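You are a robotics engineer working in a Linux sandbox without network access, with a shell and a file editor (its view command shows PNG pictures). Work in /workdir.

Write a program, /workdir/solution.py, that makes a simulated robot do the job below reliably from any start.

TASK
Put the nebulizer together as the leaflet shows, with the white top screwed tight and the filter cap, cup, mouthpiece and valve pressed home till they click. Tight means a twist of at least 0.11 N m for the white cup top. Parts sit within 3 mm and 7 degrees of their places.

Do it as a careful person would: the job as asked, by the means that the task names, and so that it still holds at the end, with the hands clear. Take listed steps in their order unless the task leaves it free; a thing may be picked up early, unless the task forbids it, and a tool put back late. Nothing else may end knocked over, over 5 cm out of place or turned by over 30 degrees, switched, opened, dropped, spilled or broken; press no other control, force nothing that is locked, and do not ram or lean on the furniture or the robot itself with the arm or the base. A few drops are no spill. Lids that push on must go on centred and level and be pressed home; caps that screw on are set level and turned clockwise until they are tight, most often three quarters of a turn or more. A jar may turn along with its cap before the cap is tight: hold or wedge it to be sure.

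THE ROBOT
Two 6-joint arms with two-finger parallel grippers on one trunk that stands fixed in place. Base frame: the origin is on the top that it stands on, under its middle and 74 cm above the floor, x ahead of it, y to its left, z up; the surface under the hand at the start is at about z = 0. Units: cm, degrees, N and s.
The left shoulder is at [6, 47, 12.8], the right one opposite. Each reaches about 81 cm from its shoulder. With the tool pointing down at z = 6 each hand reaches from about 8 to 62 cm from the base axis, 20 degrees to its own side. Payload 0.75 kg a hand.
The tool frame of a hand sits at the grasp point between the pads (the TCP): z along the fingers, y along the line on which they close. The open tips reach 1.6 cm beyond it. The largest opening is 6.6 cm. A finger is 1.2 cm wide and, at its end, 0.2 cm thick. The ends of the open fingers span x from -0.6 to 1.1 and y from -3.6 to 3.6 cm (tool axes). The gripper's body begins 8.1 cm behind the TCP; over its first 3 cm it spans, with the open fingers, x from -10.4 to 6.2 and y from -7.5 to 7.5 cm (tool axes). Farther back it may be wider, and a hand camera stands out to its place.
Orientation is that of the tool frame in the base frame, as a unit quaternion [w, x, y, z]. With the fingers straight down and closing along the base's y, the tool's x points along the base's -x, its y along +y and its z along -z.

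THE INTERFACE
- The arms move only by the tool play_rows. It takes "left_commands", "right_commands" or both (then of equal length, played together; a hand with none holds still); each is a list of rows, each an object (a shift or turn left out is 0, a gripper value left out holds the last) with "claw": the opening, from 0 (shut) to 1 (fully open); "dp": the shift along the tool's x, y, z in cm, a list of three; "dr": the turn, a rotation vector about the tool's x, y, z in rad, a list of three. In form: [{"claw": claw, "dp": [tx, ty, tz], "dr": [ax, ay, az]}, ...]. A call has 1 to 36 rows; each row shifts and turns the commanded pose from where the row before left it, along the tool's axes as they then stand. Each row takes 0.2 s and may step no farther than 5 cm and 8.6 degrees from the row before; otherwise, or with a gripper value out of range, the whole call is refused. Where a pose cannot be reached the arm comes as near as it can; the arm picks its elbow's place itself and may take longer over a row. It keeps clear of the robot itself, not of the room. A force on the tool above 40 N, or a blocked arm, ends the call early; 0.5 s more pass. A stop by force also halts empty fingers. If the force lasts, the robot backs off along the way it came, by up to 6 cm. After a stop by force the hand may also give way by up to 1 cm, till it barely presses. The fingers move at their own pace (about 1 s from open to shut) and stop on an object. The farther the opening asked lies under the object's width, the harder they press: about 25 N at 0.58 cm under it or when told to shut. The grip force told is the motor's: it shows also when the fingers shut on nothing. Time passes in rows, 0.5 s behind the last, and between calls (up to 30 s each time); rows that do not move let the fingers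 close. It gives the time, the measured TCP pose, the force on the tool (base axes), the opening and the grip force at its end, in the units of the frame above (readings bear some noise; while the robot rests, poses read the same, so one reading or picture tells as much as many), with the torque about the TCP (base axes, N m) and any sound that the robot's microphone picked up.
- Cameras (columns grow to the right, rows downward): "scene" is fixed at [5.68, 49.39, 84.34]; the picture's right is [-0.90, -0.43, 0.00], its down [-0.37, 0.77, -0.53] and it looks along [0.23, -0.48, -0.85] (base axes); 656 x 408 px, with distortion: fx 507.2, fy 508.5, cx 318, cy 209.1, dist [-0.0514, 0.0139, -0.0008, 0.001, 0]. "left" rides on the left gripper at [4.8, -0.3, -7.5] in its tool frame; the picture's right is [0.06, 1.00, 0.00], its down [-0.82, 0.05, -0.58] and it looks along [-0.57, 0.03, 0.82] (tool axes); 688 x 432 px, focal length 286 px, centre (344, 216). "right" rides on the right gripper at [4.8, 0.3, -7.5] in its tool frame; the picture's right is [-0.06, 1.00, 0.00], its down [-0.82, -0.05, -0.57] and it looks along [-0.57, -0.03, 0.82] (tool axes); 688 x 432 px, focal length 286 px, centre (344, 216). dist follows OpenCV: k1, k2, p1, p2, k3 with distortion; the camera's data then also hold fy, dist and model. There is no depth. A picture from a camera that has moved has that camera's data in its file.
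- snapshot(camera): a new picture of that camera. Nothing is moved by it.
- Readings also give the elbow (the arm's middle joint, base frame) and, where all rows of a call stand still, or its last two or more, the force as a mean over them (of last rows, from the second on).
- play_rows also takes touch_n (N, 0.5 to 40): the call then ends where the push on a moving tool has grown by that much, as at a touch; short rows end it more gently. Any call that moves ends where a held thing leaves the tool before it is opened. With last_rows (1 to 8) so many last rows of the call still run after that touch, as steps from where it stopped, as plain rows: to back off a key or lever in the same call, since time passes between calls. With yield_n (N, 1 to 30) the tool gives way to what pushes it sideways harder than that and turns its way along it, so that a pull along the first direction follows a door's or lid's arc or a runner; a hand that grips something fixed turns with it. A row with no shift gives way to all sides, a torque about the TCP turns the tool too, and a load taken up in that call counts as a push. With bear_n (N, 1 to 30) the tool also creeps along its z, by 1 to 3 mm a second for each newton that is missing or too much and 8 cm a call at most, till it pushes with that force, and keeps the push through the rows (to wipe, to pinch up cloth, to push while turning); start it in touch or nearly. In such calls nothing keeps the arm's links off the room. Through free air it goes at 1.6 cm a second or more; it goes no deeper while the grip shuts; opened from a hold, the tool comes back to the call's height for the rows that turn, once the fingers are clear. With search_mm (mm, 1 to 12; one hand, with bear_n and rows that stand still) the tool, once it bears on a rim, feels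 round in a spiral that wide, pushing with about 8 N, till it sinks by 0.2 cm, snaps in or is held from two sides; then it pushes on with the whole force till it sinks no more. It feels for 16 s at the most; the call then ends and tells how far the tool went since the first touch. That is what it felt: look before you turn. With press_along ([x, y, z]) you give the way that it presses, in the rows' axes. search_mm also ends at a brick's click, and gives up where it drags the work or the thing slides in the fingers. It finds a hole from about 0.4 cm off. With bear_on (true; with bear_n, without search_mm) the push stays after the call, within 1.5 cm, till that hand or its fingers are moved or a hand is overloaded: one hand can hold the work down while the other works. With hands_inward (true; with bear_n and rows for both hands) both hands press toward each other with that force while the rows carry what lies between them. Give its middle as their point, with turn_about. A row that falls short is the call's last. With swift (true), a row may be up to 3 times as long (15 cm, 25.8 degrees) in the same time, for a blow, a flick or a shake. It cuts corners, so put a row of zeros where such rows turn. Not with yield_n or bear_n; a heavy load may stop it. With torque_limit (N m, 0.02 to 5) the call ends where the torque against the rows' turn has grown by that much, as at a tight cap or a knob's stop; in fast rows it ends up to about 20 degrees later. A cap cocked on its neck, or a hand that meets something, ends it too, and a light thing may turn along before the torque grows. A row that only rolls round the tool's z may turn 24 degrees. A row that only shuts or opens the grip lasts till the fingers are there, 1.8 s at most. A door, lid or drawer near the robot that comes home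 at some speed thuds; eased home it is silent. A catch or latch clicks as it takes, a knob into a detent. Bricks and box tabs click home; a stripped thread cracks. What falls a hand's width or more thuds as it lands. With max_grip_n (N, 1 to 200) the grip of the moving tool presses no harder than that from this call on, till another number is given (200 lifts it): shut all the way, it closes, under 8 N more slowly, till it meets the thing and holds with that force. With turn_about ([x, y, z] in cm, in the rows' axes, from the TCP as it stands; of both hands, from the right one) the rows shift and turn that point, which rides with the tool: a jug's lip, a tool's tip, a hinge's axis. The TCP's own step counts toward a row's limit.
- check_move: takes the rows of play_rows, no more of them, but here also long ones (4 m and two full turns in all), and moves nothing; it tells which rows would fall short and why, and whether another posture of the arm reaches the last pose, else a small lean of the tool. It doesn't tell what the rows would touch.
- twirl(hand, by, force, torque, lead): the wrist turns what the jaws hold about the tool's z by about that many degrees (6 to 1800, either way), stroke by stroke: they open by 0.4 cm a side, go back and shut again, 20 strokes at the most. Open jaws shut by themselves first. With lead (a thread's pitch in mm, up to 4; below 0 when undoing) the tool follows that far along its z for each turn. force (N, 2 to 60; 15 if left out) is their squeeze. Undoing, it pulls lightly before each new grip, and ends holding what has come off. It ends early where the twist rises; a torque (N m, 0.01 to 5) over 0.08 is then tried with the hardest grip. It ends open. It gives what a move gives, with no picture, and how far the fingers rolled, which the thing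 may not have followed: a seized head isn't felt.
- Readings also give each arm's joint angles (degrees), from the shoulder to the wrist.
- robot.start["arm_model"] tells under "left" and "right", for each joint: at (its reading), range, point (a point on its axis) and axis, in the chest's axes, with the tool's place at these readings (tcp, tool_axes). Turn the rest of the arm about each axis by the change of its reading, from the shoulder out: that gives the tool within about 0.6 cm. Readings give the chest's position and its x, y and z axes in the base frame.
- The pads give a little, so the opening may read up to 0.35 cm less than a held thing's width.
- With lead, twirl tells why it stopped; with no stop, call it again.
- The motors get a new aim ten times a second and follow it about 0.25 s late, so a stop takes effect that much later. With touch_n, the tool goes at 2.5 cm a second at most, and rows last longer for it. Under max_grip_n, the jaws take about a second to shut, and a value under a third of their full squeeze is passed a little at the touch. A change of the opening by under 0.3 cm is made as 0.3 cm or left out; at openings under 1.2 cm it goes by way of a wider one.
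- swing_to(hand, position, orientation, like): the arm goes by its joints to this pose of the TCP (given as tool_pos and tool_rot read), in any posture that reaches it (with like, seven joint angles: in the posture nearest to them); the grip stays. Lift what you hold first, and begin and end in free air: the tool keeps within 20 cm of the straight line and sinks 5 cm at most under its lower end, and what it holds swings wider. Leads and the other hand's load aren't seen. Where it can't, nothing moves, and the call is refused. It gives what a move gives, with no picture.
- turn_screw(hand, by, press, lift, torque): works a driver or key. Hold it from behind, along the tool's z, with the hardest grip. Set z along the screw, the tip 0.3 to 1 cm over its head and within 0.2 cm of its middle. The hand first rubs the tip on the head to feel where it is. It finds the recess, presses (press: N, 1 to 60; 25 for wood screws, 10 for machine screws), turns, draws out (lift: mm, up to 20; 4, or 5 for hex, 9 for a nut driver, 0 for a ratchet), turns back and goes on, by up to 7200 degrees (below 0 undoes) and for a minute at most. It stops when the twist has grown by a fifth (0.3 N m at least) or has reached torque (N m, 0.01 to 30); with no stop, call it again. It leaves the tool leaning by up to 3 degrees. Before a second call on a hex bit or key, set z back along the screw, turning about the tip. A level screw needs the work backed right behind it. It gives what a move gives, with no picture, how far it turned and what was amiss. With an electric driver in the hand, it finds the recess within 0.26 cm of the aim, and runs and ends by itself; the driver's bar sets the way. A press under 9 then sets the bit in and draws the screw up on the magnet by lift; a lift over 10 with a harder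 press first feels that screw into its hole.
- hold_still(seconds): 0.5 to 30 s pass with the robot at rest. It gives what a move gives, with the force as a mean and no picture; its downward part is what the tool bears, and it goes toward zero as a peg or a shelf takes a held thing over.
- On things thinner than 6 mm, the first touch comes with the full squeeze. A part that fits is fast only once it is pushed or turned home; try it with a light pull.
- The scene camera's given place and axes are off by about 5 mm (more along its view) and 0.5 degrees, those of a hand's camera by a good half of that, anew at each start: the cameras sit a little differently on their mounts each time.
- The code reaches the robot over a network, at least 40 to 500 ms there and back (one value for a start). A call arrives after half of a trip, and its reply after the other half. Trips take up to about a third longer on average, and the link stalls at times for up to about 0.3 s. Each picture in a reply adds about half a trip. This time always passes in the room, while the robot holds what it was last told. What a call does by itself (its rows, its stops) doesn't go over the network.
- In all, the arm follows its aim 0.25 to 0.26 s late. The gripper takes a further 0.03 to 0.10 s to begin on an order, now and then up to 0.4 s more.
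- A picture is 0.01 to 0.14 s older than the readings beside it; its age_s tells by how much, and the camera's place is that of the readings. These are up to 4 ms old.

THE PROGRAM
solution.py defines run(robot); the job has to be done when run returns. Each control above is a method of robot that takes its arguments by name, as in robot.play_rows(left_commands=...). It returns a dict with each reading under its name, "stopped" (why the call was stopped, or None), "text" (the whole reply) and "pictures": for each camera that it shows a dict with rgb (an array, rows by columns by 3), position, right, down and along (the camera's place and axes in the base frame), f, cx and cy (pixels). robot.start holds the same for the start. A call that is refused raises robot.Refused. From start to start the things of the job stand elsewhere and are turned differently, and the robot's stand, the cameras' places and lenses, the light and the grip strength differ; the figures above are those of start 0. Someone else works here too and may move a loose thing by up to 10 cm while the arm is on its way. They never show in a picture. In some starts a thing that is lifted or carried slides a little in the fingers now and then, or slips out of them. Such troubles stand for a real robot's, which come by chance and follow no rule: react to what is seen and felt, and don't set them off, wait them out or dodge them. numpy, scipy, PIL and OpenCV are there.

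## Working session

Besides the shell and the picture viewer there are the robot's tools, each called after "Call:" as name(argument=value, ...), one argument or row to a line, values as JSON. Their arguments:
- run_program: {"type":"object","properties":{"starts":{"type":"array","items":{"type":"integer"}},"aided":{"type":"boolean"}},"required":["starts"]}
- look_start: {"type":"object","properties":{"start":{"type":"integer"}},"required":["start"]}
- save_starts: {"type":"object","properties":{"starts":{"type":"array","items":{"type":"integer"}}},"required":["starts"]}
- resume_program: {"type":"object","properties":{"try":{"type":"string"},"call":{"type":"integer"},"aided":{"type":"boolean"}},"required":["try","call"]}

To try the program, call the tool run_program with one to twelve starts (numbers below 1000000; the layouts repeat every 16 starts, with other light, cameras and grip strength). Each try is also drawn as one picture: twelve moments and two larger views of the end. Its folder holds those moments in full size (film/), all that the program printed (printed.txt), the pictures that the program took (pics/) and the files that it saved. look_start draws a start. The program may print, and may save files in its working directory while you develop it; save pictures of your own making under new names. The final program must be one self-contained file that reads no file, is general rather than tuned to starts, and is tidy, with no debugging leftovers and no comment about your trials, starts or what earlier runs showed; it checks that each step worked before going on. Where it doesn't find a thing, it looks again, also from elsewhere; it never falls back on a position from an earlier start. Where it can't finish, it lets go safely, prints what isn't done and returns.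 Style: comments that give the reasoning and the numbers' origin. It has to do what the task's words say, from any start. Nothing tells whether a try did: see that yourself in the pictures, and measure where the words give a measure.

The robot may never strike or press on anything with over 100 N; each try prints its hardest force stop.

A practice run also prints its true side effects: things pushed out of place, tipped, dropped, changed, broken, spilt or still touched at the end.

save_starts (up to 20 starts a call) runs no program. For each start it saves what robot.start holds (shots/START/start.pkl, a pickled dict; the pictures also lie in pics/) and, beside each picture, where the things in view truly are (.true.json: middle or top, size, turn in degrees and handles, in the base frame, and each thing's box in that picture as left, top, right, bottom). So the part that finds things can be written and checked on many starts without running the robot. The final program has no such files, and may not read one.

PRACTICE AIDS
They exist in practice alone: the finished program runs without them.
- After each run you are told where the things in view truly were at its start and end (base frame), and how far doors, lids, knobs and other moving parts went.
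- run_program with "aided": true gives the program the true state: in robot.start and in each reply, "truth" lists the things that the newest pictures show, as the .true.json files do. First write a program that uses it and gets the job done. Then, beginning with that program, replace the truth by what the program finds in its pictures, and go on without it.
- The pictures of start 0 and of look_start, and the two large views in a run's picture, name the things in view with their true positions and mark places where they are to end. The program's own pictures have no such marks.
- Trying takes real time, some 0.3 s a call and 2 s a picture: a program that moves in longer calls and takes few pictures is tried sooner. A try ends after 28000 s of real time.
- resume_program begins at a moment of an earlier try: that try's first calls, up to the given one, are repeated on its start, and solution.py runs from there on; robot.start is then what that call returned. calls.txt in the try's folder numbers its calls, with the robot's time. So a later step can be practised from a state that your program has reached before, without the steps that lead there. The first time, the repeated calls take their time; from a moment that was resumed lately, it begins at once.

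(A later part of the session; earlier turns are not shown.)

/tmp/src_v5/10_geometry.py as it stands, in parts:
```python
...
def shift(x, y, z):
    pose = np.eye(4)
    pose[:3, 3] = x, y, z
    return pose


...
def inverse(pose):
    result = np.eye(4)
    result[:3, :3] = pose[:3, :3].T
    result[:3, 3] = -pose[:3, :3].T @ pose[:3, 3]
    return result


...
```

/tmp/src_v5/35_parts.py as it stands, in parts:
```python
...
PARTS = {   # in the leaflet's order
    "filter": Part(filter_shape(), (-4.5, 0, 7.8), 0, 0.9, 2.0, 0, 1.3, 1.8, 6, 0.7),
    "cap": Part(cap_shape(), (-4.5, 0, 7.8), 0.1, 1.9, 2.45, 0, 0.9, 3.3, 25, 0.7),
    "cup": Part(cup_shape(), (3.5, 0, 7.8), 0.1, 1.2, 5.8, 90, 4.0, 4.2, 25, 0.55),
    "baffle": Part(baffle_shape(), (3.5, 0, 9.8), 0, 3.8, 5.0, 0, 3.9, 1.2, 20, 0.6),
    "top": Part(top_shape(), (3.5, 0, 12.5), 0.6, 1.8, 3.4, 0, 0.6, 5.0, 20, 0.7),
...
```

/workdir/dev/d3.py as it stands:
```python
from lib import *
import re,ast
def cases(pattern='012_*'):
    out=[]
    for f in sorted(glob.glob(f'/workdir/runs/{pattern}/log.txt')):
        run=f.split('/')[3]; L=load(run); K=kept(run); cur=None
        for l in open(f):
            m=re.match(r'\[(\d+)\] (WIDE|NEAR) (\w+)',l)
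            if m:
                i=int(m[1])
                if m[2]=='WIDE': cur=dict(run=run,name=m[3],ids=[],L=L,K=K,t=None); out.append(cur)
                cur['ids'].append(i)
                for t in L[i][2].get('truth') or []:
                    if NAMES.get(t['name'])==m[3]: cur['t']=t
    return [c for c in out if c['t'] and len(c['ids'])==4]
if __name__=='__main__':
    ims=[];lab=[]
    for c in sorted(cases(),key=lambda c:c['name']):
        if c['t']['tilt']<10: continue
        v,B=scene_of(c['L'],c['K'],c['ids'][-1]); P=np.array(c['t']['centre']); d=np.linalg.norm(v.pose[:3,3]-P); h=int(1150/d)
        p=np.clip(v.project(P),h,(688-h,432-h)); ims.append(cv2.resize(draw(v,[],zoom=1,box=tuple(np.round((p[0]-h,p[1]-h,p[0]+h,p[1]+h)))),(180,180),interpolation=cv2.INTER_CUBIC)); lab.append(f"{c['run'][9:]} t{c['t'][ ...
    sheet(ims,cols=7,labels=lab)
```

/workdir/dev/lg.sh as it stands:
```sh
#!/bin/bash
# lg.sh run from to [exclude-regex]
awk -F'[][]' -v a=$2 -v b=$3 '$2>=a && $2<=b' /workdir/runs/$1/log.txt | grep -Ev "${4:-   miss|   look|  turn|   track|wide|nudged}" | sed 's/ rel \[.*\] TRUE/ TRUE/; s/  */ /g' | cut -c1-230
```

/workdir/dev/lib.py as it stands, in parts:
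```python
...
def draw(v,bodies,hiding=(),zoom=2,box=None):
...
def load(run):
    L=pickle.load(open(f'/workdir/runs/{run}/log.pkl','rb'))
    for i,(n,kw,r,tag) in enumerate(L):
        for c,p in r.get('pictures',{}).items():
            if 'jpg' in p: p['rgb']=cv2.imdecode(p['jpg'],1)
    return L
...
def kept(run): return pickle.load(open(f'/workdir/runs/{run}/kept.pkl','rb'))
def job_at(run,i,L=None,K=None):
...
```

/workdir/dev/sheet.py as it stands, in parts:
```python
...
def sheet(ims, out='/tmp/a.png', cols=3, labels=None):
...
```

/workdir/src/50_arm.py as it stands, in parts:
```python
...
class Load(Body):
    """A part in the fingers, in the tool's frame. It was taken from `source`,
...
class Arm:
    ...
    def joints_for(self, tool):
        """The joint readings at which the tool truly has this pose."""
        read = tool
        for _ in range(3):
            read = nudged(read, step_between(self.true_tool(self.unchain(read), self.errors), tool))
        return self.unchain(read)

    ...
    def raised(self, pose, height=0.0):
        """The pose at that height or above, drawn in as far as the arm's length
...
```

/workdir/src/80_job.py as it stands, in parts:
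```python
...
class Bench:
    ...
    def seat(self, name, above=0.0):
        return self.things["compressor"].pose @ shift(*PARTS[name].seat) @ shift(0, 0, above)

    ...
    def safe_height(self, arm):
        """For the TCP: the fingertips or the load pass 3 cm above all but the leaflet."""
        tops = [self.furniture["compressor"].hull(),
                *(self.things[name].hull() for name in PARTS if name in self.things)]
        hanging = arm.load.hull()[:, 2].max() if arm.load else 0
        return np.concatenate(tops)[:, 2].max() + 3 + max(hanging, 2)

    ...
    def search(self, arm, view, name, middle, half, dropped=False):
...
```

Call:
run_program(
  starts=[16,17,18,25,30,31],
  aided=true,
)

```text
start 16: the program ran to its end; ended at 762 s after 494 calls; force stops 0; side effects: none; picture: runs/015_start16/film.png
truly, at the start (base frame, cm): nebulizer compressor middle [30.8, 6.6, 4.6], turned -15.0 degrees; air filter middle [29.4, 35.2, 1.4], turned -66.0 degrees; green baffle middle [28.4, -11.4, 2.9], turned -86.0 degrees; blue filter cap middle [32.2, 28.8, 1.6], turned -66.0 degrees; nebulizer cup middle [37.2, 34.8, 3.3], turned -66.0 degrees; white cup top middle [35.9, -11.2, 2.1], turned -86.0 degrees; clear mouthpiece middle [35.5, -18.9, 2.7], turned -86.0 degrees; orange valve middle [28.2, -19.0, 1.3], turned -86.0 degrees; small gray tray middle [34.0, 33.4, 0.6], turned -66.0 degrees; gray peg tray middle [32.7, -15.1, 1.0], turned -86.0 degrees; nebulizer leaflet middle [60.1, 11.2, 13.3], turned -82.0 degrees; blue pajama top middle [33.7, 61.9, 3.0], its own corners (two of the hem, then the upper outer ends) [[36.2, 62.9, 1.2], [33.9, 63.7, 0.1], [27.5, 70.5, 0.1], [36.7, 52.0, 1.6]], the middle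 of its top edge [28.6, 59.9, 0.2], 22% lying open
truly, at the end (base frame, cm): nebulizer compressor middle [31.0, 7.4, 4.6], turned -11.0 degrees; green baffle middle [34.4, 6.8, 12.3], turned -70.0 degrees; blue filter cap middle [26.6, 8.2, 9.0], turned -69.0 degrees; nebulizer cup middle [34.5, 6.7, 10.7], turned -103.0 degrees; white cup top middle [34.5, 6.7, 14.2], turned -40.0 degrees; clear mouthpiece middle [34.2, 5.3, 16.2], turned -10.0 degrees; orange valve middle [34.3, 6.6, 18.7], turned -38.0 degrees; blue pajama top middle [33.7, 61.9, 3.0], its own corners (two of the hem, then the upper outer ends) [[36.2, 62.9, 1.2], [33.9, 63.7, 0.1], [27.5, 70.5, 0.1], [36.7, 52.0, 1.6]], the middle of its top edge [28.6, 59.9, 0.2], 22% lying open; small gray tray middle [34.0, 33.4, 0.6], turned -66.0 degrees; gray peg tray middle [32.6, -15.2, 1.0], turned -86.0 degrees
mouthpiece TROUBLE the mouthpiece does not go in
The nebulizer is put together.

start 17: the program ran to its end; ended at 1554 s after 527 calls; force stops 0; side effects: none; picture: runs/015_start17/film.png
truly, at the start (base frame, cm): nebulizer compressor middle [32.7, 7.8, 4.6], turned 77.0 degrees; air filter middle [28.2, 34.0, 1.4], turned -93.0 degrees; green baffle middle [33.4, -13.4, 2.9], turned -98.0 degrees; blue filter cap middle [27.9, 27.0, 1.6], turned -93.0 degrees; nebulizer cup middle [35.0, 30.1, 3.3], turned -93.0 degrees; white cup top middle [40.7, -14.8, 2.1], turned -98.0 degrees; clear mouthpiece middle [38.7, -22.3, 2.7], turned -98.0 degrees; orange valve middle [31.6, -20.7, 1.3], turned -98.0 degrees; gray peg tray middle [36.7, -18.0, 1.0], turned -98.0 degrees; nebulizer leaflet middle [57.9, 17.6, 13.3], turned -94.0 degrees; small gray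 tray middle [31.5, 30.3, 0.6], turned -93.0 degrees
truly, at the end (base frame, cm): nebulizer compressor middle [33.3, 7.7, 4.6], turned 73.0 degrees; green baffle middle [34.4, 11.0, 12.3], turned -48.0 degrees; blue filter cap middle [32.0, 3.4, 9.0], turned -177.0 degrees; nebulizer cup middle [34.4, 11.0, 10.7], turned -110.0 degrees; white cup top middle [34.4, 11.0, 14.2], turned -48.0 degrees; clear mouthpiece middle [34.0, 9.3, 17.2], turned -19.0 degrees; orange valve middle [31.5, -20.7, 1.3], turned -98.0 degrees; blue pajama top middle [33.7, 61.9, 3.0], its own corners (two of the hem, then the upper outer ends) [[36.2, 62.9, 1.2], [33.9, 63.7, 0.1], [27.5, 70.5, 0.1], [36.7, 52.0, 1.6]], the middle of its top edge [28.6, 59.9, 0.2], 22% lying open; small gray tray middle [31.5, 30.3, 0.6], turned -93.0 degrees; gray peg tray middle [36.7, -18.0, 1.0], turned -98.0 degrees
mouthpiece TROUBLE the mouthpiece does not sit right
mouthpiece TROUBLE the mouthpiece is not as it was seen
mouthpiece TROUBLE the mouthpiece is not as it was seen
mouthpiece TROUBLE the mouthpiece was not found
Stopped, because the mouthpiece was not found. Not fitted: mouthpiece, valve.

start 18: the program ran to its end; ended at 785 s after 471 calls; force stops 0; side effects: none; picture: runs/015_start18/film.png
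truly, at the start (base frame, cm): nebulizer compressor middle [36.2, -7.9, 4.6], turned 104.0 degrees; air filter middle [28.7, 18.7, 1.4], turned -96.0 degrees; green baffle middle [29.5, -26.5, 2.9], turned -91.0 degrees; blue filter cap middle [27.9, 11.7, 1.6], turned -96.0 degrees; nebulizer cup middle [35.3, 14.5, 3.3], turned -96.0 degrees; white cup top middle [37.0, -26.8, 2.1], turned -91.0 degrees; clear mouthpiece middle [36.0, -34.5, 2.7], turned -91.0 degrees; orange valve middle [28.7, -34.0, 1.3], turned -91.0 degrees; small gray tray middle [31.8, 14.8, 0.6], turned -96.0 degrees; gray peg tray middle [33.5, -30.5, 1.0], turned -91.0 degrees; nebulizer leaflet middle [60.7, -9.8, 13.3], turned -92.0 degrees
truly, at the end (base frame, cm): nebulizer compressor middle [35.1, -8.4, 4.6], turned 107.0 degrees; green baffle middle [34.1, -5.0, 12.3], turned -91.0 degrees; blue filter cap middle [36.4, -12.7, 9.0], turned -167.0 degrees; nebulizer cup middle [34.0, -5.1, 10.7], turned -74.0 degrees; white cup top middle [34.0, -5.1, 14.2], turned -43.0 degrees; clear mouthpiece middle [35.4, -4.7, 16.1], turned 105.0 degrees; orange valve middle [34.0, -5.1, 18.6], turned -53.0 degrees; blue pajama top middle [33.7, 46.9, 3.0], its own corners (two of the hem, then the upper outer ends) [[36.2, 47.9, 1.2], [33.9, 48.7, 0.1], [27.5, 55.5, 0.1], [36.7, 37.0, 1.6]], the middle of its top edge [28.6, 44.9, 0.2], 22% lying open; gray peg tray middle [33.4, -30.5, 1.0], turned -91.0 degrees; small gray tray middle [31.8, 14.8, 0.6], turned -96.0 degrees
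The nebulizer is put together.

start 25: the program ran to its end; ended at 1566 s after 528 calls; force stops 0; side effects: none; picture: runs/015_start25/film.png
truly, at the start (base frame, cm): nebulizer compressor middle [38.3, 9.2, 4.6], turned -80.0 degrees; air filter middle [30.1, 34.9, 1.4], turned -80.0 degrees; green baffle middle [29.6, -11.2, 2.9], turned -76.0 degrees; blue filter cap middle [31.3, 28.0, 1.6], turned -80.0 degrees; nebulizer cup middle [37.6, 32.7, 3.3], turned -80.0 degrees; white cup top middle [37.0, -9.6, 2.1], turned -76.0 degrees; clear mouthpiece middle [38.0, -17.3, 2.7], turned -76.0 degrees; orange valve middle [30.8, -18.6, 1.3], turned -76.0 degrees; gray peg tray middle [34.5, -14.1, 1.0], turned -76.0 degrees; small gray tray middle [34.1, 32.1, 0.6], turned -80.0 degrees; nebulizer leaflet middle [61.1, 17.7, 13.3], turned -95.0 degrees
truly, at the end (base frame, cm): nebulizer compressor middle [37.4, 9.3, 4.6], turned -87.0 degrees; blue filter cap middle [37.2, 13.8, 9.0], turned -128.0 degrees; nebulizer cup middle [37.5, 5.8, 10.7], turned -90.0 degrees; white cup top middle [37.5, 5.8, 14.2], turned -46.0 degrees; clear mouthpiece middle [36.6, 4.8, 17.6], turned -42.0 degrees; orange valve middle [30.8, -18.7, 1.3], turned -76.0 degrees; blue pajama top middle [33.7, 61.9, 3.0], its own corners (two of the hem, then the upper outer ends) [[36.2, 62.9, 1.2], [33.9, 63.7, 0.1], [27.5, 70.5, 0.1], [36.7, 52.0, 1.6]], the middle of its top edge [28.6, 59.9, 0.2], 22% lying open; small gray tray middle [34.1, 32.1, 0.6], turned -80.0 degrees; gray peg tray middle [34.5, -14.1, 1.0], turned -76.0 degrees
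mouthpiece TROUBLE the mouthpiece does not go in
mouthpiece TROUBLE the mouthpiece does not sit right
mouthpiece TROUBLE the mouthpiece was not found
Stopped, because the mouthpiece was not found. Not fitted: mouthpiece, valve.

start 30: the program ran to its end; ended at 653 s after 392 calls; force stops 0; side effects: nb mouthpiece is still touched; picture: runs/015_start30/film.png
truly, at the start (base frame, cm): nebulizer compressor middle [38.9, 7.0, 4.6], turned 148.0 degrees; air filter middle [27.6, 33.0, 1.4], turned -95.0 degrees; green baffle middle [28.3, -14.1, 2.9], turned -85.0 degrees; blue filter cap middle [27.0, 26.0, 1.6], turned -95.0 degrees; nebulizer cup middle [34.3, 28.9, 3.3], turned -95.0 degrees; white cup top middle [35.8, -13.8, 2.1], turned -85.0 degrees; clear mouthpiece middle [35.5, -21.5, 2.7], turned -85.0 degrees; orange valve middle [28.2, -21.6, 1.3], turned -85.0 degrees; small gray tray middle [30.8, 29.2, 0.6], turned -95.0 degrees; gray peg tray middle [32.6, -17.8, 1.0], turned -85.0 degrees; nebulizer leaflet middle [60.9, 12.8, 13.3], turned -89.0 degrees
truly, at the end (base frame, cm): nebulizer compressor middle [38.5, 7.6, 4.6], turned 145.0 degrees; green baffle middle [35.7, 9.6, 12.3], turned -93.0 degrees; blue filter cap middle [42.2, 5.1, 9.0], turned -151.0 degrees; nebulizer cup middle [35.6, 9.6, 10.7], turned -127.0 degrees; white cup top middle [35.6, 9.6, 14.2], turned -119.0 degrees; clear mouthpiece middle [35.5, -21.6, 5.4], turned -85.0 degrees; orange valve middle [28.2, -21.6, 1.3], turned -85.0 degrees; gray peg tray middle [32.6, -17.8, 1.0], turned -85.0 degrees; blue pajama top middle [33.7, 61.9, 3.0], its own corners (two of the hem, then the upper outer ends) [[36.2, 62.9, 1.2], [33.9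, 63.7, 0.1], [27.5, 70.5, 0.1], [36.7, 52.0, 1.6]], the middle of its top edge [28.7, 59.9, 0.2], 22% lying open; small gray tray middle [30.8, 29.2, 0.6], turned -95.0 degrees; nebulizer leaflet middle [60.9, 12.8, 13.3], turned -89.0 degrees
top TROUBLE something has been moved
mouthpiece TROUBLE the right arm cannot reach far enough
mouthpiece TROUBLE the right arm cannot reach far enough
mouthpiece TROUBLE the right arm cannot reach far enough
mouthpiece TROUBLE the right arm cannot reach far enough
mouthpiece TROUBLE the right arm cannot reach far enough
mouthpiece TROUBLE the right arm cannot reach far enough
mouthpiece TROUBLE the right arm cannot reach far enough
mouthpiece TROUBLE the right arm cannot reach far enough
mouthpiece TROUBLE the right arm cannot reach far enough
mouthpiece TROUBLE the right arm cannot reach far enough
Stopped, because the right arm cannot reach far enough. Not fitted: mouthpiece, valve.

start 31: the program ran to its end; ended at 907 s after 514 calls; force stops 0; side effects: none; picture: runs/015_start31/film.png
truly, at the start (base frame, cm): nebulizer compressor middle [40.0, -6.4, 4.6], turned -104.0 degrees; air filter middle [29.2, 21.2, 1.4], turned -78.0 degrees; green baffle middle [32.7, -27.7, 2.9], turned -111.0 degrees; blue filter cap middle [30.6, 14.3, 1.6], turned -78.0 degrees; nebulizer cup middle [36.7, 19.1, 3.3], turned -78.0 degrees; white cup top middle [39.6, -30.7, 2.1], turned -111.0 degrees; clear mouthpiece middle [35.9, -37.5, 2.7], turned -111.0 degrees; orange valve middle [29.3, -34.4, 1.3], turned -111.0 degrees; blue pajama top middle [33.7, 46.9, 3.0], its own corners (two of the hem, then the upper outer ends) [[36.2, 47.9, 1.2], [33.9, 48.7, 0.1], [27.5, 55.5, 0.1], [36.7, 37.0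, 1.6]], the middle of its top edge [28.7, 44.9, 0.2], 22% lying open; gray peg tray middle [35.0, -32.8, 1.0], turned -111.0 degrees; nebulizer leaflet middle [61.2, -8.2, 13.3], turned -86.0 degrees; small gray tray middle [33.3, 18.4, 0.6], turned -78.0 degrees
truly, at the end (base frame, cm): nebulizer compressor middle [39.2, -6.7, 4.6], turned -109.0 degrees; green baffle middle [38.1, -10.0, 12.3], turned -42.0 degrees; blue filter cap middle [40.7, -2.4, 9.0], turned -131.0 degrees; nebulizer cup middle [38.1, -10.0, 10.7], turned -21.0 degrees; white cup top middle [38.1, -10.0, 14.2], turned -118.0 degrees; clear mouthpiece middle [36.8, -9.6, 16.2], turned -108.0 degrees; orange valve middle [38.1, -10.1, 18.7], turned -50.0 degrees; blue pajama top middle [33.7, 46.9, 3.0], its own corners (two of the hem, then the upper outer ends) [[36.2, 47.9, 1.2], [33.9, 48.7, 0.1], [27.5, 55.5, 0.1], [36.7, 37.0, 1.6]], the middle of its top edge [28.7, 44.9, 0.2], 22% lying open; gray peg tray middle [34.9, -32.8, 1.0], turned -111.0 degrees; small gray tray middle [33.3, 18.4, 0.6], turned -79.0 degrees
cup TROUBLE the cup does not go in
The nebulizer is put together.
```

```bash
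cd /workdir/dev && n=$(grep -m1 "fit mouthpiece" ../runs/015_start17/log.txt | tr -dc '0-9 ' | cut -d' ' -f1); ./lg.sh 015_start17 $n 480 'wide' | cut -c1-170
```

```text
[375] look left compr=0.95 right=0.98 top=0.90 mouth=0.82 valve=1.00
[375] off top [-0.03 -0.02 -0.08] 0.2 -10.2
[375] == fit mouthpiece 0
[375] off mouthpiece [-31.24 -14.6 -13.65] 0.0 -174.5
[378] look right right=1.00 mouth=0.90
[380] look right right=1.00 mouth=0.82 valve=1.00
[380] EST mouthpiece [ 39.96 -23.24 0.3 ] yaw -99.1 tilt 0.1 TRUE [38.7, -22.3, 2.7] yaw -98.0 tilt 0 z [0.4, 4.9]
[380] plan 3.75 right 36
[383] look right right=1.00 mouth=0.97
[384] miss [ 0.05 0.03 0.21 0.22 0.16 -0.32]
[385] look right right=1.00 mouth=0.97
[386] miss [ 0.02 -0.03 0.09 -0.16 -0.19 0.08]
[387] look right right=0.95 mouth=0.90
[388] miss [ 0.01 0.04 0.07 -0.13 -0.08 0.15]
[389] look right right=0.93 mouth=0.89
[389] EST mouthpiece [ 39.94 -23.24 0.32] yaw -98.8 tilt 0.0 TRUE [38.7, -22.3, 2.7] yaw -98.0 tilt 0 z [0.4, 4.9]
[390] shut 2.7 23.0
[392] look right right=0.95
[392] track 0.9 [ 0. -0. -0.05 0.07 -0.11 0.1 ] w 2.7 23.0
[394] look right compr=0.94 left =0.98
[394] track 0.9 [-0. -0.01 0. -0.02 -0.01 -0.1 ] w 2.7 23.0
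[396] look right compr=0.92 left =0.97
[396] track 0.82 [-0.01 0.01 0.02 -0.03 0.1 0.05] w 2.7 22.6
[398] look right compr=0.84 left =0.97
[398] track 0.88 [ 0.01 -0.01 -0.02 0.07 -0.18 -0.09] w 2.7 22.4
[398] miss [ 0.13 0.14 -1.23 -1. 0.23 0.25]
[400] look right compr=0.82 left =0.96
[400] track 0.85 [-0.01 0. 0.01 0. 0.02 0.05] w 2.7 22.4
[400] miss [-0.11 0.15 -0.48 -0.22 0.31 -0.1 ]
[402] look right compr=0.84 left =0.97
[402] track 0.84 [ 0.01 -0. -0.01 0.03 0.09 -0.02] w 2.7 23.2
[402] miss [ 0.04 -0.03 -0.23 -0.2 0.17 -0.01]
[404] look right compr=0.84 left =0.98
[404] track 0.87 [ 0. -0. 0. 0.01 0.01 -0.01] w 2.7 23.1
[404] miss [ 0.05 -0.06 -0.05 0.03 -0.43 0.02]
[406] lined [-0.02 -0.05 0.03 0.12 -0.09 -0. ]
[407] in 1.2 [ 0.02 0. 0.19 0.26 -0.12 0.09] [3.4, 6.7, 4.9]
[408] in 0.9 [-0.01 0.01 0.05 0.23 -0.02 0.08] [3.3, 8.8, 6.4]
[409] in 0.6 [ 0.01 0.1 0.16 0.38 -0.05 0.12] [7.0, 12.8, 10.3]
[411] look right compr=0.96 left =1.00
[411] track 0.81 [ 0.13 -0.02 -0.1 -0.04 3.18 -0.78] w 2.7 22.5
[411] rest [ 0.06 0.15 0.77 -2.65 0.89 0.65]
[413] look right compr=0.96 left =0.95 mouth=0.76
[415] look right left =0.97 mouth=0.89
[415] EST mouthpiece [33.88 10.74 15.09] yaw -13.4 tilt 2.5 TRUE [33.3, 10.0, 17.5] yaw -13.0 tilt 3 z [15.1, 19.9]
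[415] off mouthpiece [ 0.08 -0.01 1.13] 2.5 -88.8
[418] look left compr=0.82 left =1.00 right=0.96 mouth=0.88 valve=1.00
[418] EST mouthpiece [33.79 10.7 15.18] yaw -13.6 tilt 3.0 TRUE [33.3, 10.0, 17.5] yaw -13.0 tilt 3 z [15.1, 19.9]
[418] off mouthpiece [0.04 0.04 1.22] 3.0 -89.0
[420] look left compr=0.85 left =1.00 right=1.00 mouth=0.84
[420] EST mouthpiece [33.76 10.62 15.19] yaw -14.8 tilt 3.3 TRUE [33.3, 10.0, 17.5] yaw -13.0 tilt 3 z [15.1, 19.9]
[420] off mouthpiece [-0.03 0.04 1.23] 3.3 -90.1
[422] look left compr=0.88 right=0.97 mouth=0.90
[422] EST mouthpiece [33.8 10.65 15.18] yaw -14.3 tilt 3.1 TRUE [33.3, 10.0, 17.5] yaw -13.0 tilt 3 z [15.1, 19.9]
[422] off mouthpiece [ 0.01 -0. 1.22] 3.1 -89.5
[422] TROUBLE the mouthpiece does not sit right
[424] == fit mouthpiece 1
[424] -- find mouthpiece [33.8 10.65 15.18]
[426] look left compr=0.78 right=0.98
[426] search mouthpiece [78, 74, 58, 48] (array([34.17, 10.57, 14.41]), 0)
[428] look left compr=0.83 right=0.99 mouth=0.61 valve=1.00
[430] look left compr=0.87 left =1.00 right=1.00 mouth=0.56 valve=1.00
[430] EST mouthpiece [33.84 10.66 14.65] yaw -10.9 tilt 2.7 TRUE [33.3, 10.0, 17.5] yaw -13.0 tilt 3 z [15.1, 19.9]
[430] off mouthpiece [0.03 0.01 0.69] 2.7 -86.1
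[432] look left compr=0.83 right=0.99 mouth=0.60 valve=1.00
[434] nudged? mouthpiece 0.53 0.61
[434] look left compr=0.84 left =1.00 right=1.00 mouth=0.53 valve=1.00
[434] EST mouthpiece [33.84 10.67 14.63] yaw -5.0 tilt 0.1 TRUE [33.3, 10.0, 17.5] yaw -13.0 tilt 3 z [15.1, 19.9]
[434] plan 0.64 left 0
[437] nudged? mouthpiece 0.52 0.66
[437] look left compr=0.80 right=0.93 mouth=0.52 valve=1.00
[437] TROUBLE the mouthpiece is not as it was seen
[439] == fit mouthpiece 2
[439] -- find mouthpiece [33.84 10.67 14.63]
[442] look left compr=0.76 right=0.99
[442] search mouthpiece [86, 56, 52, 31] (array([34.21, 10.56, 14.41]), 0)
[444] look left compr=0.86 right=0.97 mouth=0.65 valve=1.00
[446] look left compr=0.88 left =1.00 right=1.00 mouth=0.67 valve=1.00
[446] EST mouthpiece [33.91 10.59 14.77] yaw -13.7 tilt 3.0 TRUE [33.3, 10.0, 17.5] yaw -13.0 tilt 3 z [15.1, 19.9]
[446] off mouthpiece [-0.02 -0.05 0.8 ] 3.0 -89.0
[448] nudged? mouthpiece 0.52 0.6
[448] look left compr=0.84 right=0.97 mouth=0.52 valve=1.00
[450] look left compr=0.89 left =1.00 right=1.00 mouth=0.66 valve=1.00
[450] EST mouthpiece [33.93 10.61 14.8 ] yaw 128.5 tilt 0.2 TRUE [33.3, 10.0, 17.5] yaw -13.0 tilt 3 z [15.1, 19.9]
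[450] plan 0.68 left 0
[453] nudged? mouthpiece 0.37 0.63
[453] look left compr=0.85 left =1.00 right=1.00 mouth=0.37
[453] TROUBLE the mouthpiece is not as it was seen
[455] == fit mouthpiece 3
[455] -- find mouthpiece [33.93 10.61 14.8 ]
[458] look left compr=0.78 right=0.99
[458] search mouthpiece [72, 60, 58, 58] (array([40.07, 5.86, 8.63]), 35)
[460] nudged? mouthpiece 0.02 0.05
[460] look left compr=0.57 right=0.99 mouth=0.02 valve=0.99
[462] look left compr=0.70 right=0.98 valve=1.00
[462] search mouthpiece [26, 16, 11] (array([34.29, 11.11, 19.2 ]), 155)
[464] nudged? mouthpiece 0.38 0.64
[464] look left compr=0.71 right=0.99 mouth=0.38 valve=1.00
[466] nudged? mouthpiece 0.35 0.36
[466] look left compr=0.86 left =0.99 right=1.00 mouth=0.35 valve=1.00
[468] look left compr=0.88 left =1.00 right=0.93
[468] search mouthpiece [8, 3, 2] (array([37.66, 10.27, 9.24]), 90)
[470] nudged? compressor 0.25 0.51
[470] nudged? mouthpiece 0.23 0.33
[470] look left compr=0.25 right=0.93 mouth=0.23 valve=1.00
[472] nudged? compressor 0.43 0.93
[472] look left compr=0.93 right=0.99 valve=1.00
[472] search mouthpiece [26, 2, 1] (array([30.88, 3.26, 12.62]), 155)
[474] nudged? mouthpiece 0.43 0.39
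[474] look left compr=0.57 right=0.98 mouth=0.43 valve=1.00
[476] look left compr=0.86 left =1.00 right=1.00 mouth=0.75 valve=1.00
[478] look left compr=0.78
[478] search mouthpiece [] []
[480] look left compr=0.97 right=1.00
[480] search mouthpiece [10] (array([36.36, 0.6 , 8.64]), 35)
```

```bash
cd /workdir/dev && for s in 25 16; do n=$(grep -m1 "fit mouthpiece" ../runs/015_start$s/log.txt | tr -dc '0-9 ' | cut -d' ' -f1); ./lg.sh 015_start$s $n $((n+82)) 'wide|  miss|   look' | cut -c1-150; echo; done
```

```text
[373] off top [ 0.04 0. -0.08] 0.1 120.4
[373] == fit mouthpiece 0
[373] off mouthpiece [ 22.85 0.74 -13.57] 0.0 11.3
[378] EST mouthpiece [ 39.65 -16.9 0.4 ] yaw -76.1 tilt 0.1 TRUE [38.0, -17.3, 2.7] yaw -76.0 tilt 0 z [0.4, 4.9]
[378] plan 2.68 right 28
[387] EST mouthpiece [ 39.64 -16.9 0.4 ] yaw -75.9 tilt 0.2 TRUE [38.0, -17.3, 2.7] yaw -76.0 tilt 0 z [0.4, 4.9]
[388] shut 2.74 22.7
[390] track 0.85 [-0.06 0.02 -0.02 0.04 -0.35 0.64] w 2.74 22.6
[392] track 0.81 [-0.02 -0.01 0. 0.08 -0.3 0.13] w 2.74 22.2
[394] track 0.78 [-0.02 0. 0.02 -0.05 -0.18 0.02] w 2.74 22.5
[396] track 0.74 [-0.01 0. 0.01 -0.01 0.07 -0.01] w 2.74 22.4
[398] track 0.61 [ 0.12 -0.01 0.11 0.03 2.78 0.16] w 2.74 22.7
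[400] track 0.63 [-0. 0.01 -0. -0.06 -0.06 0.01] w 2.74 22.5
[402] track 0.78 [-0.13 0. -0.11 0.07 -3.15 -0.07] w 2.74 22.8
[404] lined [-0.01 0. 0.29 0.1 0.14 0.11]
[405] in 1.2 [ 0.08 0.07 -0.03 -0.1 0.06 -0.03] [11.9, 22.1, 8.3]
[406] in 0.9 [ 0.05 0.1 0.05 -0.1 0.07 -0.05] [11.2, 19.4, 7.2]
[407] in 0.6 [ 0.06 0.11 0.24 0.06 -0.01 -0.02] [9.7, 18.8, 10.0]
[409] track 0.69 [ 0.13 -0. -0.07 0.08 3. 0.3 ] w 2.74 22.6
[409] rest [ 0.14 0.14 1.13 -2.02 1.93 -0.42]
[409] TROUBLE the mouthpiece does not go in
[410] == fit mouthpiece 1
[412] track 0.79 [ 0.03 0.01 -0.01 -0.15 0.36 -0.06] w 2.74 22.5
[414] track 0.72 [-0.04 -0. 0. -0.01 -0.51 -0.04] w 2.74 22.2
[416] track 0.78 [ 0.02 -0.01 -0. 0.11 0.3 -0.09] w 2.74 22.5
[418] track 0.79 [ 0.02 0.01 0. -0.12 0.34 0.12] w 2.74 22.0
[420] track 0.73 [-0.02 -0.01 0. 0.14 -0.3 0.07] w 2.74 22.7
[422] track 0.7 [-0.01 0. 0.01 -0.03 -0.04 0.04] w 2.74 22.5
[425] lined [ 0.02 0.02 -0.09 0.1 -0.23 0.16]
[426] in 1.2 [ 0.06 0. 0.05 0.12 -0.06 -0.22] [10.7, 21.6, 6.1]
[427] in 0.9 [-0.01 0.05 0.08 0.01 -0.02 0.12] [9.9, 20.8, 5.0]
[428] in 0.6 [-0. 0.04 0.33 0.25 0.12 -0.09] [9.3, 18.8, 7.1]
[430] track 0.7 [ 0.02 -0.01 -0.01 0.1 0.56 -0.14] w 2.74 23.0
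[430] rest [ 0.04 0.06 0.92 -0.25 0.22 -0.02]
[434] EST mouthpiece [37.9 5.91 15.15] yaw -42.7 tilt 3.2 TRUE [36.6, 4.8, 17.6] yaw -42.0 tilt 1 z [15.3, 19.9]
[434] off mouthpiece [ 0. -0.02 1.19] 3.3 44.9
[437] EST mouthpiece [37.88 5.87 15.31] yaw -42.1 tilt 2.3 TRUE [36.6, 4.8, 17.6] yaw -42.0 tilt 1 z [15.3, 19.9]
[437] off mouthpiece [ 0.05 -0.05 1.35] 2.3 45.4
[439] EST mouthpiece [37.87 5.86 15.27] yaw -42.6 tilt 2.2 TRUE [36.6, 4.8, 17.6] yaw -42.0 tilt 1 z [15.3, 19.9]
[439] off mouthpiece [ 0.06 -0.06 1.31] 2.3 45.0
[441] EST mouthpiece [37.88 5.91 15.32] yaw -42.6 tilt 1.8 TRUE [36.6, 4.8, 17.6] yaw -42.0 tilt 1 z [15.3, 19.9]
[441] off mouthpiece [ 0. -0.04 1.36] 1.8 44.9
[441] TROUBLE the mouthpiece does not sit right
[443] == fit mouthpiece 2
[443] -- find mouthpiece [37.88 5.91 15.32]
[445] search mouthpiece [84, 62, 60, 36] (array([42.43, -0.13, 8.63]), 35)
[449] nudged? mouthpiece 0.21 0.21
[452] search mouthpiece [33, 30, 28] (array([38. , 5.26, 14.41]), 0)

[354] off top [-0. -0.01 -0.09] 0.3 70.4
[354] == fit mouthpiece 0
[354] off mouthpiece [ 7.77 -24.56 -13.59] 0.0 -74.5
[359] EST mouthpiece [ 36.65 -18.81 0.4 ] yaw -86.0 tilt 0.1 TRUE [35.6, -18.9, 2.7] yaw -86.0 tilt 0 z [0.4, 4.9]
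[359] plan 2.52 right 28
[368] EST mouthpiece [ 36.65 -18.82 0.4 ] yaw -85.7 tilt 0.2 TRUE [35.6, -18.9, 2.7] yaw -86.0 tilt 0 z [0.4, 4.9]
[369] shut 2.71 21.8
[371] track 0.89 [ 0.02 -0.01 -0.01 -0.32 0.02 -0.63] w 2.71 22.8
[373] track 0.92 [-0.01 0. 0.01 -0.13 -0.1 -0.1 ] w 2.71 21.7
[375] track 0.75 [-0.08 -0. 0.1 0.21 -0.18 0.17] w 2.71 22.0
[377] track 0.86 [ 0.09 0. -0.11 -0.22 0.22 -0.2 ] w 2.71 21.8
[379] track 0.86 [-0.01 0. 0. -0.15 -0.11 -0.11] w 2.71 21.6
[381] track 0.76 [-0.07 0.01 0.09 -0.23 -0.07 -0.17] w 2.69 21.9
[383] track 0.87 [ 0.06 -0.01 -0.09 0.13 0. 0.08] w 2.69 22.4
[385] lined [-0.01 0.02 0.33 0.51 0.18 -0.09]
[386] in 1.0 [ 0.05 0.05 0.31 0.48 0.02 -0.11] [6.3, 11.4, 7.4]
[387] in 0.5 [ 0.02 0.08 0.29 0.31 0.07 -0.18] [9.6, 14.9, 11.1]
[388] in 0.0 [-0.02 0.07 0.76 0.76 -0.33 -0.24] [10.5, 18.5, 9.0]
[388] push [0. 0. 0.] 3.7 None 2.69
[389] push [-0.02 -0.03 -0.01] 7.3 [11.72, 21.24, 10.07] 2.69
[390] push [-0.1 -0.33 -0.15] 11.1 [0.2, -0.03, 1.68] 2.69
[391] push [-0.09 -0.31 -0.15] 11.0 [-1.4, -2.87, 1.46] 2.69
[392] push [-0.1 -0.25 -0.18] 10.7 [-2.23, -4.35, 2.25] 2.69
[393] push [ 0.06 -0.03 -0.14] 9.9 [2.38, 2.85, 4.26] 2.69
[394] push [ 0.07 -0.02 -0.14] 13.1 [1.83, 1.45, 4.96] 2.69
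[396] track 0.77 [-0.15 -0.01 0.05 -0.66 -2.68 -1.35] w 2.69 21.5
[396] rest [-0.12 -0.26 0.59 3.17 -1.82 0.4 ]
[396] TROUBLE the mouthpiece does not go in
[397] == fit mouthpiece 1
[399] track 0.8 [-0.08 0.01 0.08 -0.27 -0.55 -0.3 ] w 2.69 21.3
[401] track 0.78 [ 0.01 0.01 -0.01 -0.03 0.15 0.17] w 2.69 21.1
[403] track 0.8 [ 0.01 -0.01 -0.01 -0. 0.01 -0.2 ] w 2.69 20.9
[405] track 0.76 [-0.02 0. 0.01 -0.09 -0.11 -0.13] w 2.69 21.5
[407] track 0.86 [ 0.06 -0.01 -0.08 0.06 0.02 0.08] w 2.69 21.7
[409] track 0.77 [-0.06 0.02 0.08 -0.24 -0.13 -0.21] w 2.69 21.4
[409] lined [ 0.05 0.03 -0.11 -0.13 0.26 0.29]
[410] in 1.0 [-0.01 0.02 -0.06 -0.27 -0.06 -0.07] [13.9, 25.0, 7.8]
[411] in 0.5 [-0.01 0.01 0.38 0.2 -0.31 -0.09] [13.3, 22.9, 8.7]
[412] in 0.0 [-0.05 -0.03 0.84 0.58 -0.46 -0.08] [11.9, 22.5, 9.0]
[412] push [0. 0. 0.] 4.4 None 2.69
[413] push [ 0.01 -0.03 -0.08] 7.6 [11.43, 20.86, 10.97] 2.69
[414] push [-0.03 -0.22 -0.46] 9.7 [11.83, 21.87, 12.05] 2.69
[415] push [-0.02 -0.22 -0.46] 10.5 [3.23, 6.29, 4.27] 2.69
[416] push [-0.02 -0.21 -0.46] 11.3 [-3.19, -5.79, -1.47] 2.69
[417] push [-0.02 -0.22 -0.45] 12.5 [-10.33, -18.45, -6.47] 2.69
[419] track 0.79 [-0.12 0. 0.01 -0.16 -3.28 -0.18] w 2.69 21.6
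[419] rest [-0.11 -0.28 0.39 3.09 -1.46 0.29]
[419] push [0. 0. 0.] -0.1 None 2.69
[420] push [ 0.01 -0.02 0. ] 3.4 [7.1, 13.33, 5.91] 2.69
[421] push [-0.04 -0.12 -0.22] 6.1 [13.05, 23.68, 12.58] 2.69
[422] push [-0.04 -0.14 -0.22] 8.7 [0.9, 2.72, 3.53] 2.69
[423] push [-0.04 -0.14 -0.22] 11.0 [7.9, 14.55, 12.5] 2.69
[424] push [-0.04 -0.15 -0.22] 13.2 [1.21, 3.01, 7.27] 2.69
[425] push [-0.04 -0.17 -0.21] 15.5 [-1.82, -2.88, 6.06] 2.69
[426] push [-0.04 -0.17 -0.23] 17.2 [8.86, 14.98, 21.19] 2.69
[427] push [-0.04 -0.17 -0.23] 19.1 [5.03, 8.6, 18.13] 2.69
[428] push [-0.04 -0.17 -0.22] 21.0 [-3.37, -6.74, 10.81] 2.69
[429] push [-0.04 -0.18 -0.23] 22.8 [5.31, 8.73, 20.47] 2.69
[430] push [-0.01 -0.1 -0.49] 22.9 [7.13, 12.38, 23.53] 2.69
[431] push [-0.01 -0.11 -0.49] 25.9 [4.02, 7.02, 21.1] 2.69
[432] push [ 0.01 -0.09 -0.78] 27.1 [7.95, 13.93, 26.28] 2.69
[433] push [ 0.02 -0.1 -0.78] 30.1 [2.87, 4.32, 20.63] 2.69
[434] # play_rows ['heard: snap']
[434] push [-0.01 -0.19 -0.85] 33.0 [-4.13, -8.73, 16.91] 2.67
[435] pushed [-0.16 -0.41 -0.5 2.59 -1.42 0.12]
[436] track 0.81 [-0.07 -0.02 -0.06 0.13 -0.9 -0.38] w 2.67 20.8
[436] twist [-0.14 -0.3 -0.4 3.21 -2.09 0.94]
```

```bash
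cd /workdir/dev && ./lg.sh 015_start30 366 400 'wide|  miss' | cut -c1-150 | head -40; grep -n -B6 -A14 -m1 TROUBLE ../runs/015_start30/log.txt | sed 's/  */ /g' | cut -c1-150; grep -B22 -A24 -m1 TROUBLE ../runs/015_start31/log.txt | grep -v "  look" | sed 's/  */ /g' | cut -c1-150; grep "EST cup" ../runs/015_start31/log.txt
```

```text
[368] look right right=1.00 mouth=0.83
[370] look right compr=0.78 right=1.00 mouth=0.79 valve=0.98
[370] EST mouthpiece [ 36.74 -21.5 0.38] yaw -85.5 tilt 0.1 TRUE [35.5, -21.5, 2.7] yaw -85.0 tilt 0 z [0.4, 4.9]
[370] plan 4.55 right 36
[373] look right right=0.93 mouth=0.94 valve=1.00
[375] look right right=0.97 mouth=0.93 valve=0.87
[377] look right right=0.92 mouth=0.89
[379] look right right=0.95 mouth=0.85
[379] EST mouthpiece [ 36.74 -21.5 0.38] yaw -85.4 tilt 0.1 TRUE [35.5, -21.5, 2.7] yaw -85.0 tilt 0 z [0.4, 4.9]
[380] shut 2.68 24.8
[382] look right right=0.99
[382] track 0.85 [ 0.02 0.01 0.02 -0.07 0.19 0.05] w 2.68 25.2
[382] TROUBLE the right arm cannot reach far enough
[383] == fit mouthpiece 1
[383] TROUBLE the right arm cannot reach far enough
[384] == fit mouthpiece 2
[384] TROUBLE the right arm cannot reach far enough
[385] == fit mouthpiece 3
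[385] TROUBLE the right arm cannot reach far enough
[386] == fit mouthpiece 4
[386] TROUBLE the right arm cannot reach far enough
[387] == fit mouthpiece 5
[387] TROUBLE the right arm cannot reach far enough
[388] == fit mouthpiece 6
[388] TROUBLE the right arm cannot reach far enough
[389] == fit mouthpiece 7
[389] TROUBLE the right arm cannot reach far enough
[390] == fit mouthpiece 8
[390] TROUBLE the right arm cannot reach far enough
[391] == fit mouthpiece 9
[391] TROUBLE the right arm cannot reach far enough
281-[195] == fit top 0
282-[195] off top [-12.36 19.36 -12.13] 0.0 -147.8
283-[195] EST top [ 35.65 -13.89 0.36] yaw 0.0 tilt 0.0 TRUE [35.8, -13.8, 2.1] yaw -85.0 tilt 0 z [0.4, 3.8]
284-[195] plan 2.97 right 28
285-[199] nudged? top 0.0 0.06
286-[199] look right right=1.00 top=0.00 mouth=0.93
287:[199] TROUBLE something has been moved
288-[201] == fit top 1
289-[201] -- find top [ 35.65 -13.88 0.36]
290-[203] look right compr=0.93 right=1.00 mouth=0.88
291-[203] search top [112] (array([ 27.93, -14.55, 0.25]), 0)
292-[205] look right compr=0.95 right=1.00 top=1.00 valve=0.96
293-[207] look right compr=0.86 left =1.00 right=1.00 top=1.00 mouth=0.97 valve=1.00
294-[207] EST top [ 27.87 -14.58 0.42] yaw -0.0 tilt 0.2 TRUE [28.0, -14.5, 2.1] yaw -84.0 tilt 0 z [0.4, 3.8]
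295-[207] off top [ -6.13 24.09 -12.07] 0.2 -147.9
296-[207] EST top [ 27.87 -14.58 0.42] yaw -0.0 tilt 0.0 TRUE [28.0, -14.5, 2.1] yaw -84.0 tilt 0 z [0.4, 3.8]
297-[207] plan 2.79 left 28
298-[212] look left right=0.99 top=0.99 mouth=0.78 valve=0.95
299-[213] miss [ 0.01 0.14 -0.44 0.57 -0.32 -0.11]
300-[214] look left right=0.97 top=0.98 mouth=0.78 valve=1.00
301-[215] miss [-0.06 0.11 -0.47 0.47 0.09 0.03]
[128] miss [ 0.03 -0.06 -1.48 1.15 0.49 0.18]
[130] wide track 1 0.82 0.82 [-0. 0. 0. -0.01 -0.01 0.01]
[130] track 0.82 [-0. 0. 0. -0.01 -0.01 0.01] w 4.1 23.3
[130] miss [ 0.03 -0.02 -0.65 0.3 0.13 -0.13]
[132] wide track 1 0.81 0.81 [ 0. -0. -0. 0.01 0.02 -0.01]
[132] track 0.81 [ 0. -0. -0. 0.01 0.02 -0.01] w 4.1 23.9
[132] miss [ 0.01 0.03 -0.22 0.21 0.1 -0.02]
[134] wide track 1 0.8 0.81 [-0. 0. -0. -0.01 -0.08 0.01]
[134] track 0.8 [-0. -0. 0. 0. -0.02 -0. ] w 4.1 23.6
[134] miss [ 0.01 0.01 0.09 0.14 0.05 -0.03]
[134] lined [ 0.01 0.01 0.09 0.14 0.05 -0.03]
[135] in 0.6 [-0. -0.08 0.45 -0.22 -0.11 -0.07] [10.6, -20.7, 2.5]
[136] in 0.0 [ 0.08 -0.09 0.95 -0.68 -0.58 -0.03] [5.3, -11.6, 7.4]
[136] push [0. 0. 0.] 4.1 None 4.1
[137] push [-0.11 0.19 -0.45] 6.5 [-0.03, 1.54, 0.57] 4.1
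[138] push [-0.11 0.19 -0.45] 7.3 [-4.29, 10.64, -1.37] 4.1
[140] track 0.84 [-0.05 0.01 0.02 -0.07 -0.89 0.05] w 4.1 23.2
[140] rest [-0.02 0.11 0.76 -1.08 -0.39 0.62]
[140] TROUBLE the cup does not go in
[141] == fit cup 1
[143] track 0.83 [-0. -0.01 0. 0.06 -0.07 -0.04] w 4.1 23.5
[145] track 0.86 [-0. -0. 0.01 0.02 0.02 -0.01] w 4.1 23.5
[147] track 0.84 [-0. 0.01 -0. -0.08 -0.05 0.06] w 4.1 24.0
[147] miss [ 0.03 -0.06 -0.77 0.57 0.16 -0.05]
[149] wide track 1 0.82 0.82 [ 0. -0. -0. -0.01 -0.01 0. ]
[149] track 0.82 [ 0. -0. 0. 0. 0.03 -0. ] w 4.1 23.5
[149] miss [ 0.02 -0.07 -0.31 0.52 0.12 -0.19]
[151] wide track 1 0.82 0.82 [-0. -0. -0. 0.01 -0.05 -0. ]
[151] track 0.82 [ 0. -0. 0. 0.01 0.03 -0.01] w 4.1 23.3
[151] miss [-0.03 0.09 -0.08 -0.05 0.1 0.29]
[153] track 0.82 [ 0. -0. -0. 0. -0.02 -0. ] w 4.1 23.1
[153] miss [-0. 0.06 0.15 -0.04 -0.11 0.11]
[153] lined [-0. 0.06 0.15 -0.04 -0.11 0.11]
[154] in 0.6 [ 0.05 -0.03 0.49 -0.53 -0.31 0.17] [4.9, -8.0, 4.5]
[155] in 0.0 [ 0.11 -0.02 0.43 -0.59 -0.44 -0.15] [-2.1, 7.0, -2.1]
[155] push [0. 0. 0.] 1.7 None 4.09
[156] push [-0.1 0.11 -0.23] 4.8 [-1.89, 5.71, 0.19] 4.09
[22]    EST cup [36.93 19.56  0.35] yaw 0.0 tilt 0.0 TRUE [36.7, 19.1, 3.3] yaw -78.0 tilt 0 z [0.4, 6.2]
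[110]    EST cup [36.94 19.62  0.41] yaw 13.2 tilt 0.1 TRUE [36.7, 19.1, 3.3] yaw -79.0 tilt 0 z [0.4, 6.2]
[119]    EST cup [36.91 19.63  0.41] yaw 13.2 tilt 0.1 TRUE [36.7, 19.1, 3.3] yaw -79.0 tilt 0 z [0.4, 6.2]
[182]    EST cup [39.4  -9.08  7.96] yaw 77.7 tilt 0.2 TRUE [39.1, -9.6, 10.8] yaw -13.0 tilt 0 z [7.9, 13.7]
[207]    EST cup [39.34 -9.11  7.82] yaw 77.6 tilt 0.1 TRUE [39.0, -9.6, 10.7] yaw -13.0 tilt 0 z [7.8, 13.6]
[209]    EST cup [39.3  -9.16  7.81] yaw 77.6 tilt 0.4 TRUE [39.0, -9.6, 10.7] yaw -13.0 tilt 0 z [7.8, 13.6]
```

```bash
cd /workdir/dev && cat > g5.py <<'E'
from lib import *
run='015_start30'; L=load(run); K=kept(run)
job,_=job_at(run,382,L,K); arm=job.arms[1]; part=PARTS['mouthpiece']
arm.load=Load('mouthpiece',part.shape,K[382]['load'][1],None,0)
print(arm.limits.T, arm.crank); print(arm.joints)
t=job.seat('mouthpiece',part.proud+part.entry+2.5)@inverse(arm.load.pose)
h=job.safe_height(arm); print(h)
for p in (arm.raised(arm.tool,h),t,t@shift(0,4.5,0),arm.raised(t@shift(0,4.5,0),h)): print(p[:3,3],arm.joints_for(p))
for z in range(6,26,3): print(z,arm.joints_for(arm.raised(arm.tool,z)))
E
python3 g5.py
```

```text
[[-171. -100.    6. -171. -101. -171.]
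 [ 171.   66.  174.  171.  122.  171.]] 11.222606638161661
[  28.91   34.17   77.23   21.48   99.01 -148.62]
23.41035614916727
[ 37.48 -21.56  23.41] [  28.91   29.14   54.11   25.86  125.2  -137.35]
[34.98  9.06 22.43] [ 66.1   35.49  44.9  -11.76  65.54  21.78]
[31.78 12.23 22.43] [ 70.59  42.54  32.18 -13.78  72.12  24.82]
[31.38 11.31 23.41] [ 70.67  39.16  36.45 -13.91  71.29  25.15]
6 [  28.91   34.17   77.23   21.48   99.01 -148.62]
9 [  28.91   32.83   75.79   21.65  101.63 -147.66]
12 [  28.91   31.03   72.92   22.05  106.01 -146.01]
15 [  28.91   29.7    69.32   22.63  110.63 -144.17]
18 [  28.91   28.9    64.88   23.45  115.51 -142.1 ]
21 [  28.91   28.72   59.43   24.59  120.71 -139.68]
24 [  28.91   29.34   52.65   26.24  126.36 -136.71]
```

```bash
cd /workdir/dev && cat d4.py; cat > g6.py <<'E'
from lib import *
ims=[]
for run,i in (('015_start17',458),('015_start25',445)):
    L=load(run); K=kept(run)
    job,v=job_at(run,i,L,K); arm=job.arms[K[i]['side']=='right']
    job.search(arm,v,'mouthpiece',job.seat('mouthpiece')[:3,3],12,dropped=True)
    b=job.things['mouthpiece']
    ims+= [draw(v,[b],hiding=[t for t in job.things.values() if t is not b],zoom=2,box=(200,0,500,260))]
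sheet(ims,cols=2)
E
time python3 g6.py
```

```text
from d3 import *
import time
from multiprocessing import Pool
cv2.setNumThreads(1)
def lowest(shape,pose): return carry(pose,shape.outline(np.array([50.,30,20]))[0])[:,2].min()
def stances_of(name):
    sh=fallen_shape(name); out=[]
    for tilt,roll in FALLS[name]:
        P=turn('x',tilt)@turn('z',roll)@shift(0,0,-PARTS[name].height/2); P=shift(0,0,-lowest(sh,P))@P
        out+=[turn('z',y)@P for y in range(0,360,15 if tilt<180 else 360)]
    return out
def work(k):
    c=C[k//2]; name=c['name']; t=c['t']; v,B=scene_of(c['L'],c['K'],c['ids'][1+k%2]); B['compressor'].shape=FURNITURE['compressor']; others=list(B.values())
    P=np.array(t['centre']); t0=time.time(); fits=[]
    for level in (0.25,DECK):
        mid=P[:2] if level<1 else B['compressor'].pose[:2,3]
        for fam,sh,st,grid,blur,dev in (('up',mouthpiece_shape() if name=='mouthpiece' else PARTS[name].shape,[np.eye(4)],0.15,1.5,(.3,.3,.3,5,5,6)),('down',fallen_shape(name),stances_of(name),0.3,2.5,(.3,.3,.3,7,7,7))):
            for s in v.likely_poses(sh,[shift(0,0,level)@x for x in st],mid-8.3,mid+8.3,grid,blur,others,8):
                b=Body(sh,s); v.fit(b,spread(*dev),others)
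                if fam=='up' and name=='mouthpiece':
                    b=Body(PARTS[name].shape,max((b.pose@turn('z',a) for a in range(0,360,4)),key=lambda p:v.contrasts(Body(spout_shape(),p),(.5,0,-.5),others+[b]).sum())); v.fit(b,spread(*dev),others)
                share,found=v.agreement(b,others); n=found/max(share,1e-6)
                fits.append((found-1.5*(n-found),share,found,fam,np.linalg.norm(carry(b.pose,(0,-1.45*(name=='mouthpiece'),PARTS[name].height/2))-P),tilt_of(b.pose)))
    fits.sort(key=lambda f:-f[0]); ok=lambda f:f[4]<1.6 and abs(f[5]-t['tilt'])<22
    g=next((f for f in fits if ok(f)),None); w=next((f for f in fits if not ok(f)),None); F=lambda f:'none' if f is None else '%.0f %.2f n%d %s d%.1f t%.0f'%f
    return f"{'  ' if g is fits[0] else 'XX'} {name[:5]} s{c['run'][9:]}#{c['ids'][1+k%2]} z{P[2]:.0f} t{t['tilt']} | {F(g)} | {F(w)} | {time.time()-t0:.0f}s"
C=sorted(cases(),key=lambda c:c['name'])
with Pool(os.cpu_count()) as p:
    for l in p.imap(work,range(0,2*len(C),2)): print(l)
   search mouthpiece [76, 70, 59, 50] (array([35.86,  8.16, 15.22]), 35)
   search mouthpiece [92, 80, 74, 72] (array([40.99,  4.52, 15.22]), 35)
real	0m47.890s
user	0m46.189s
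sys	0m0.290s
```

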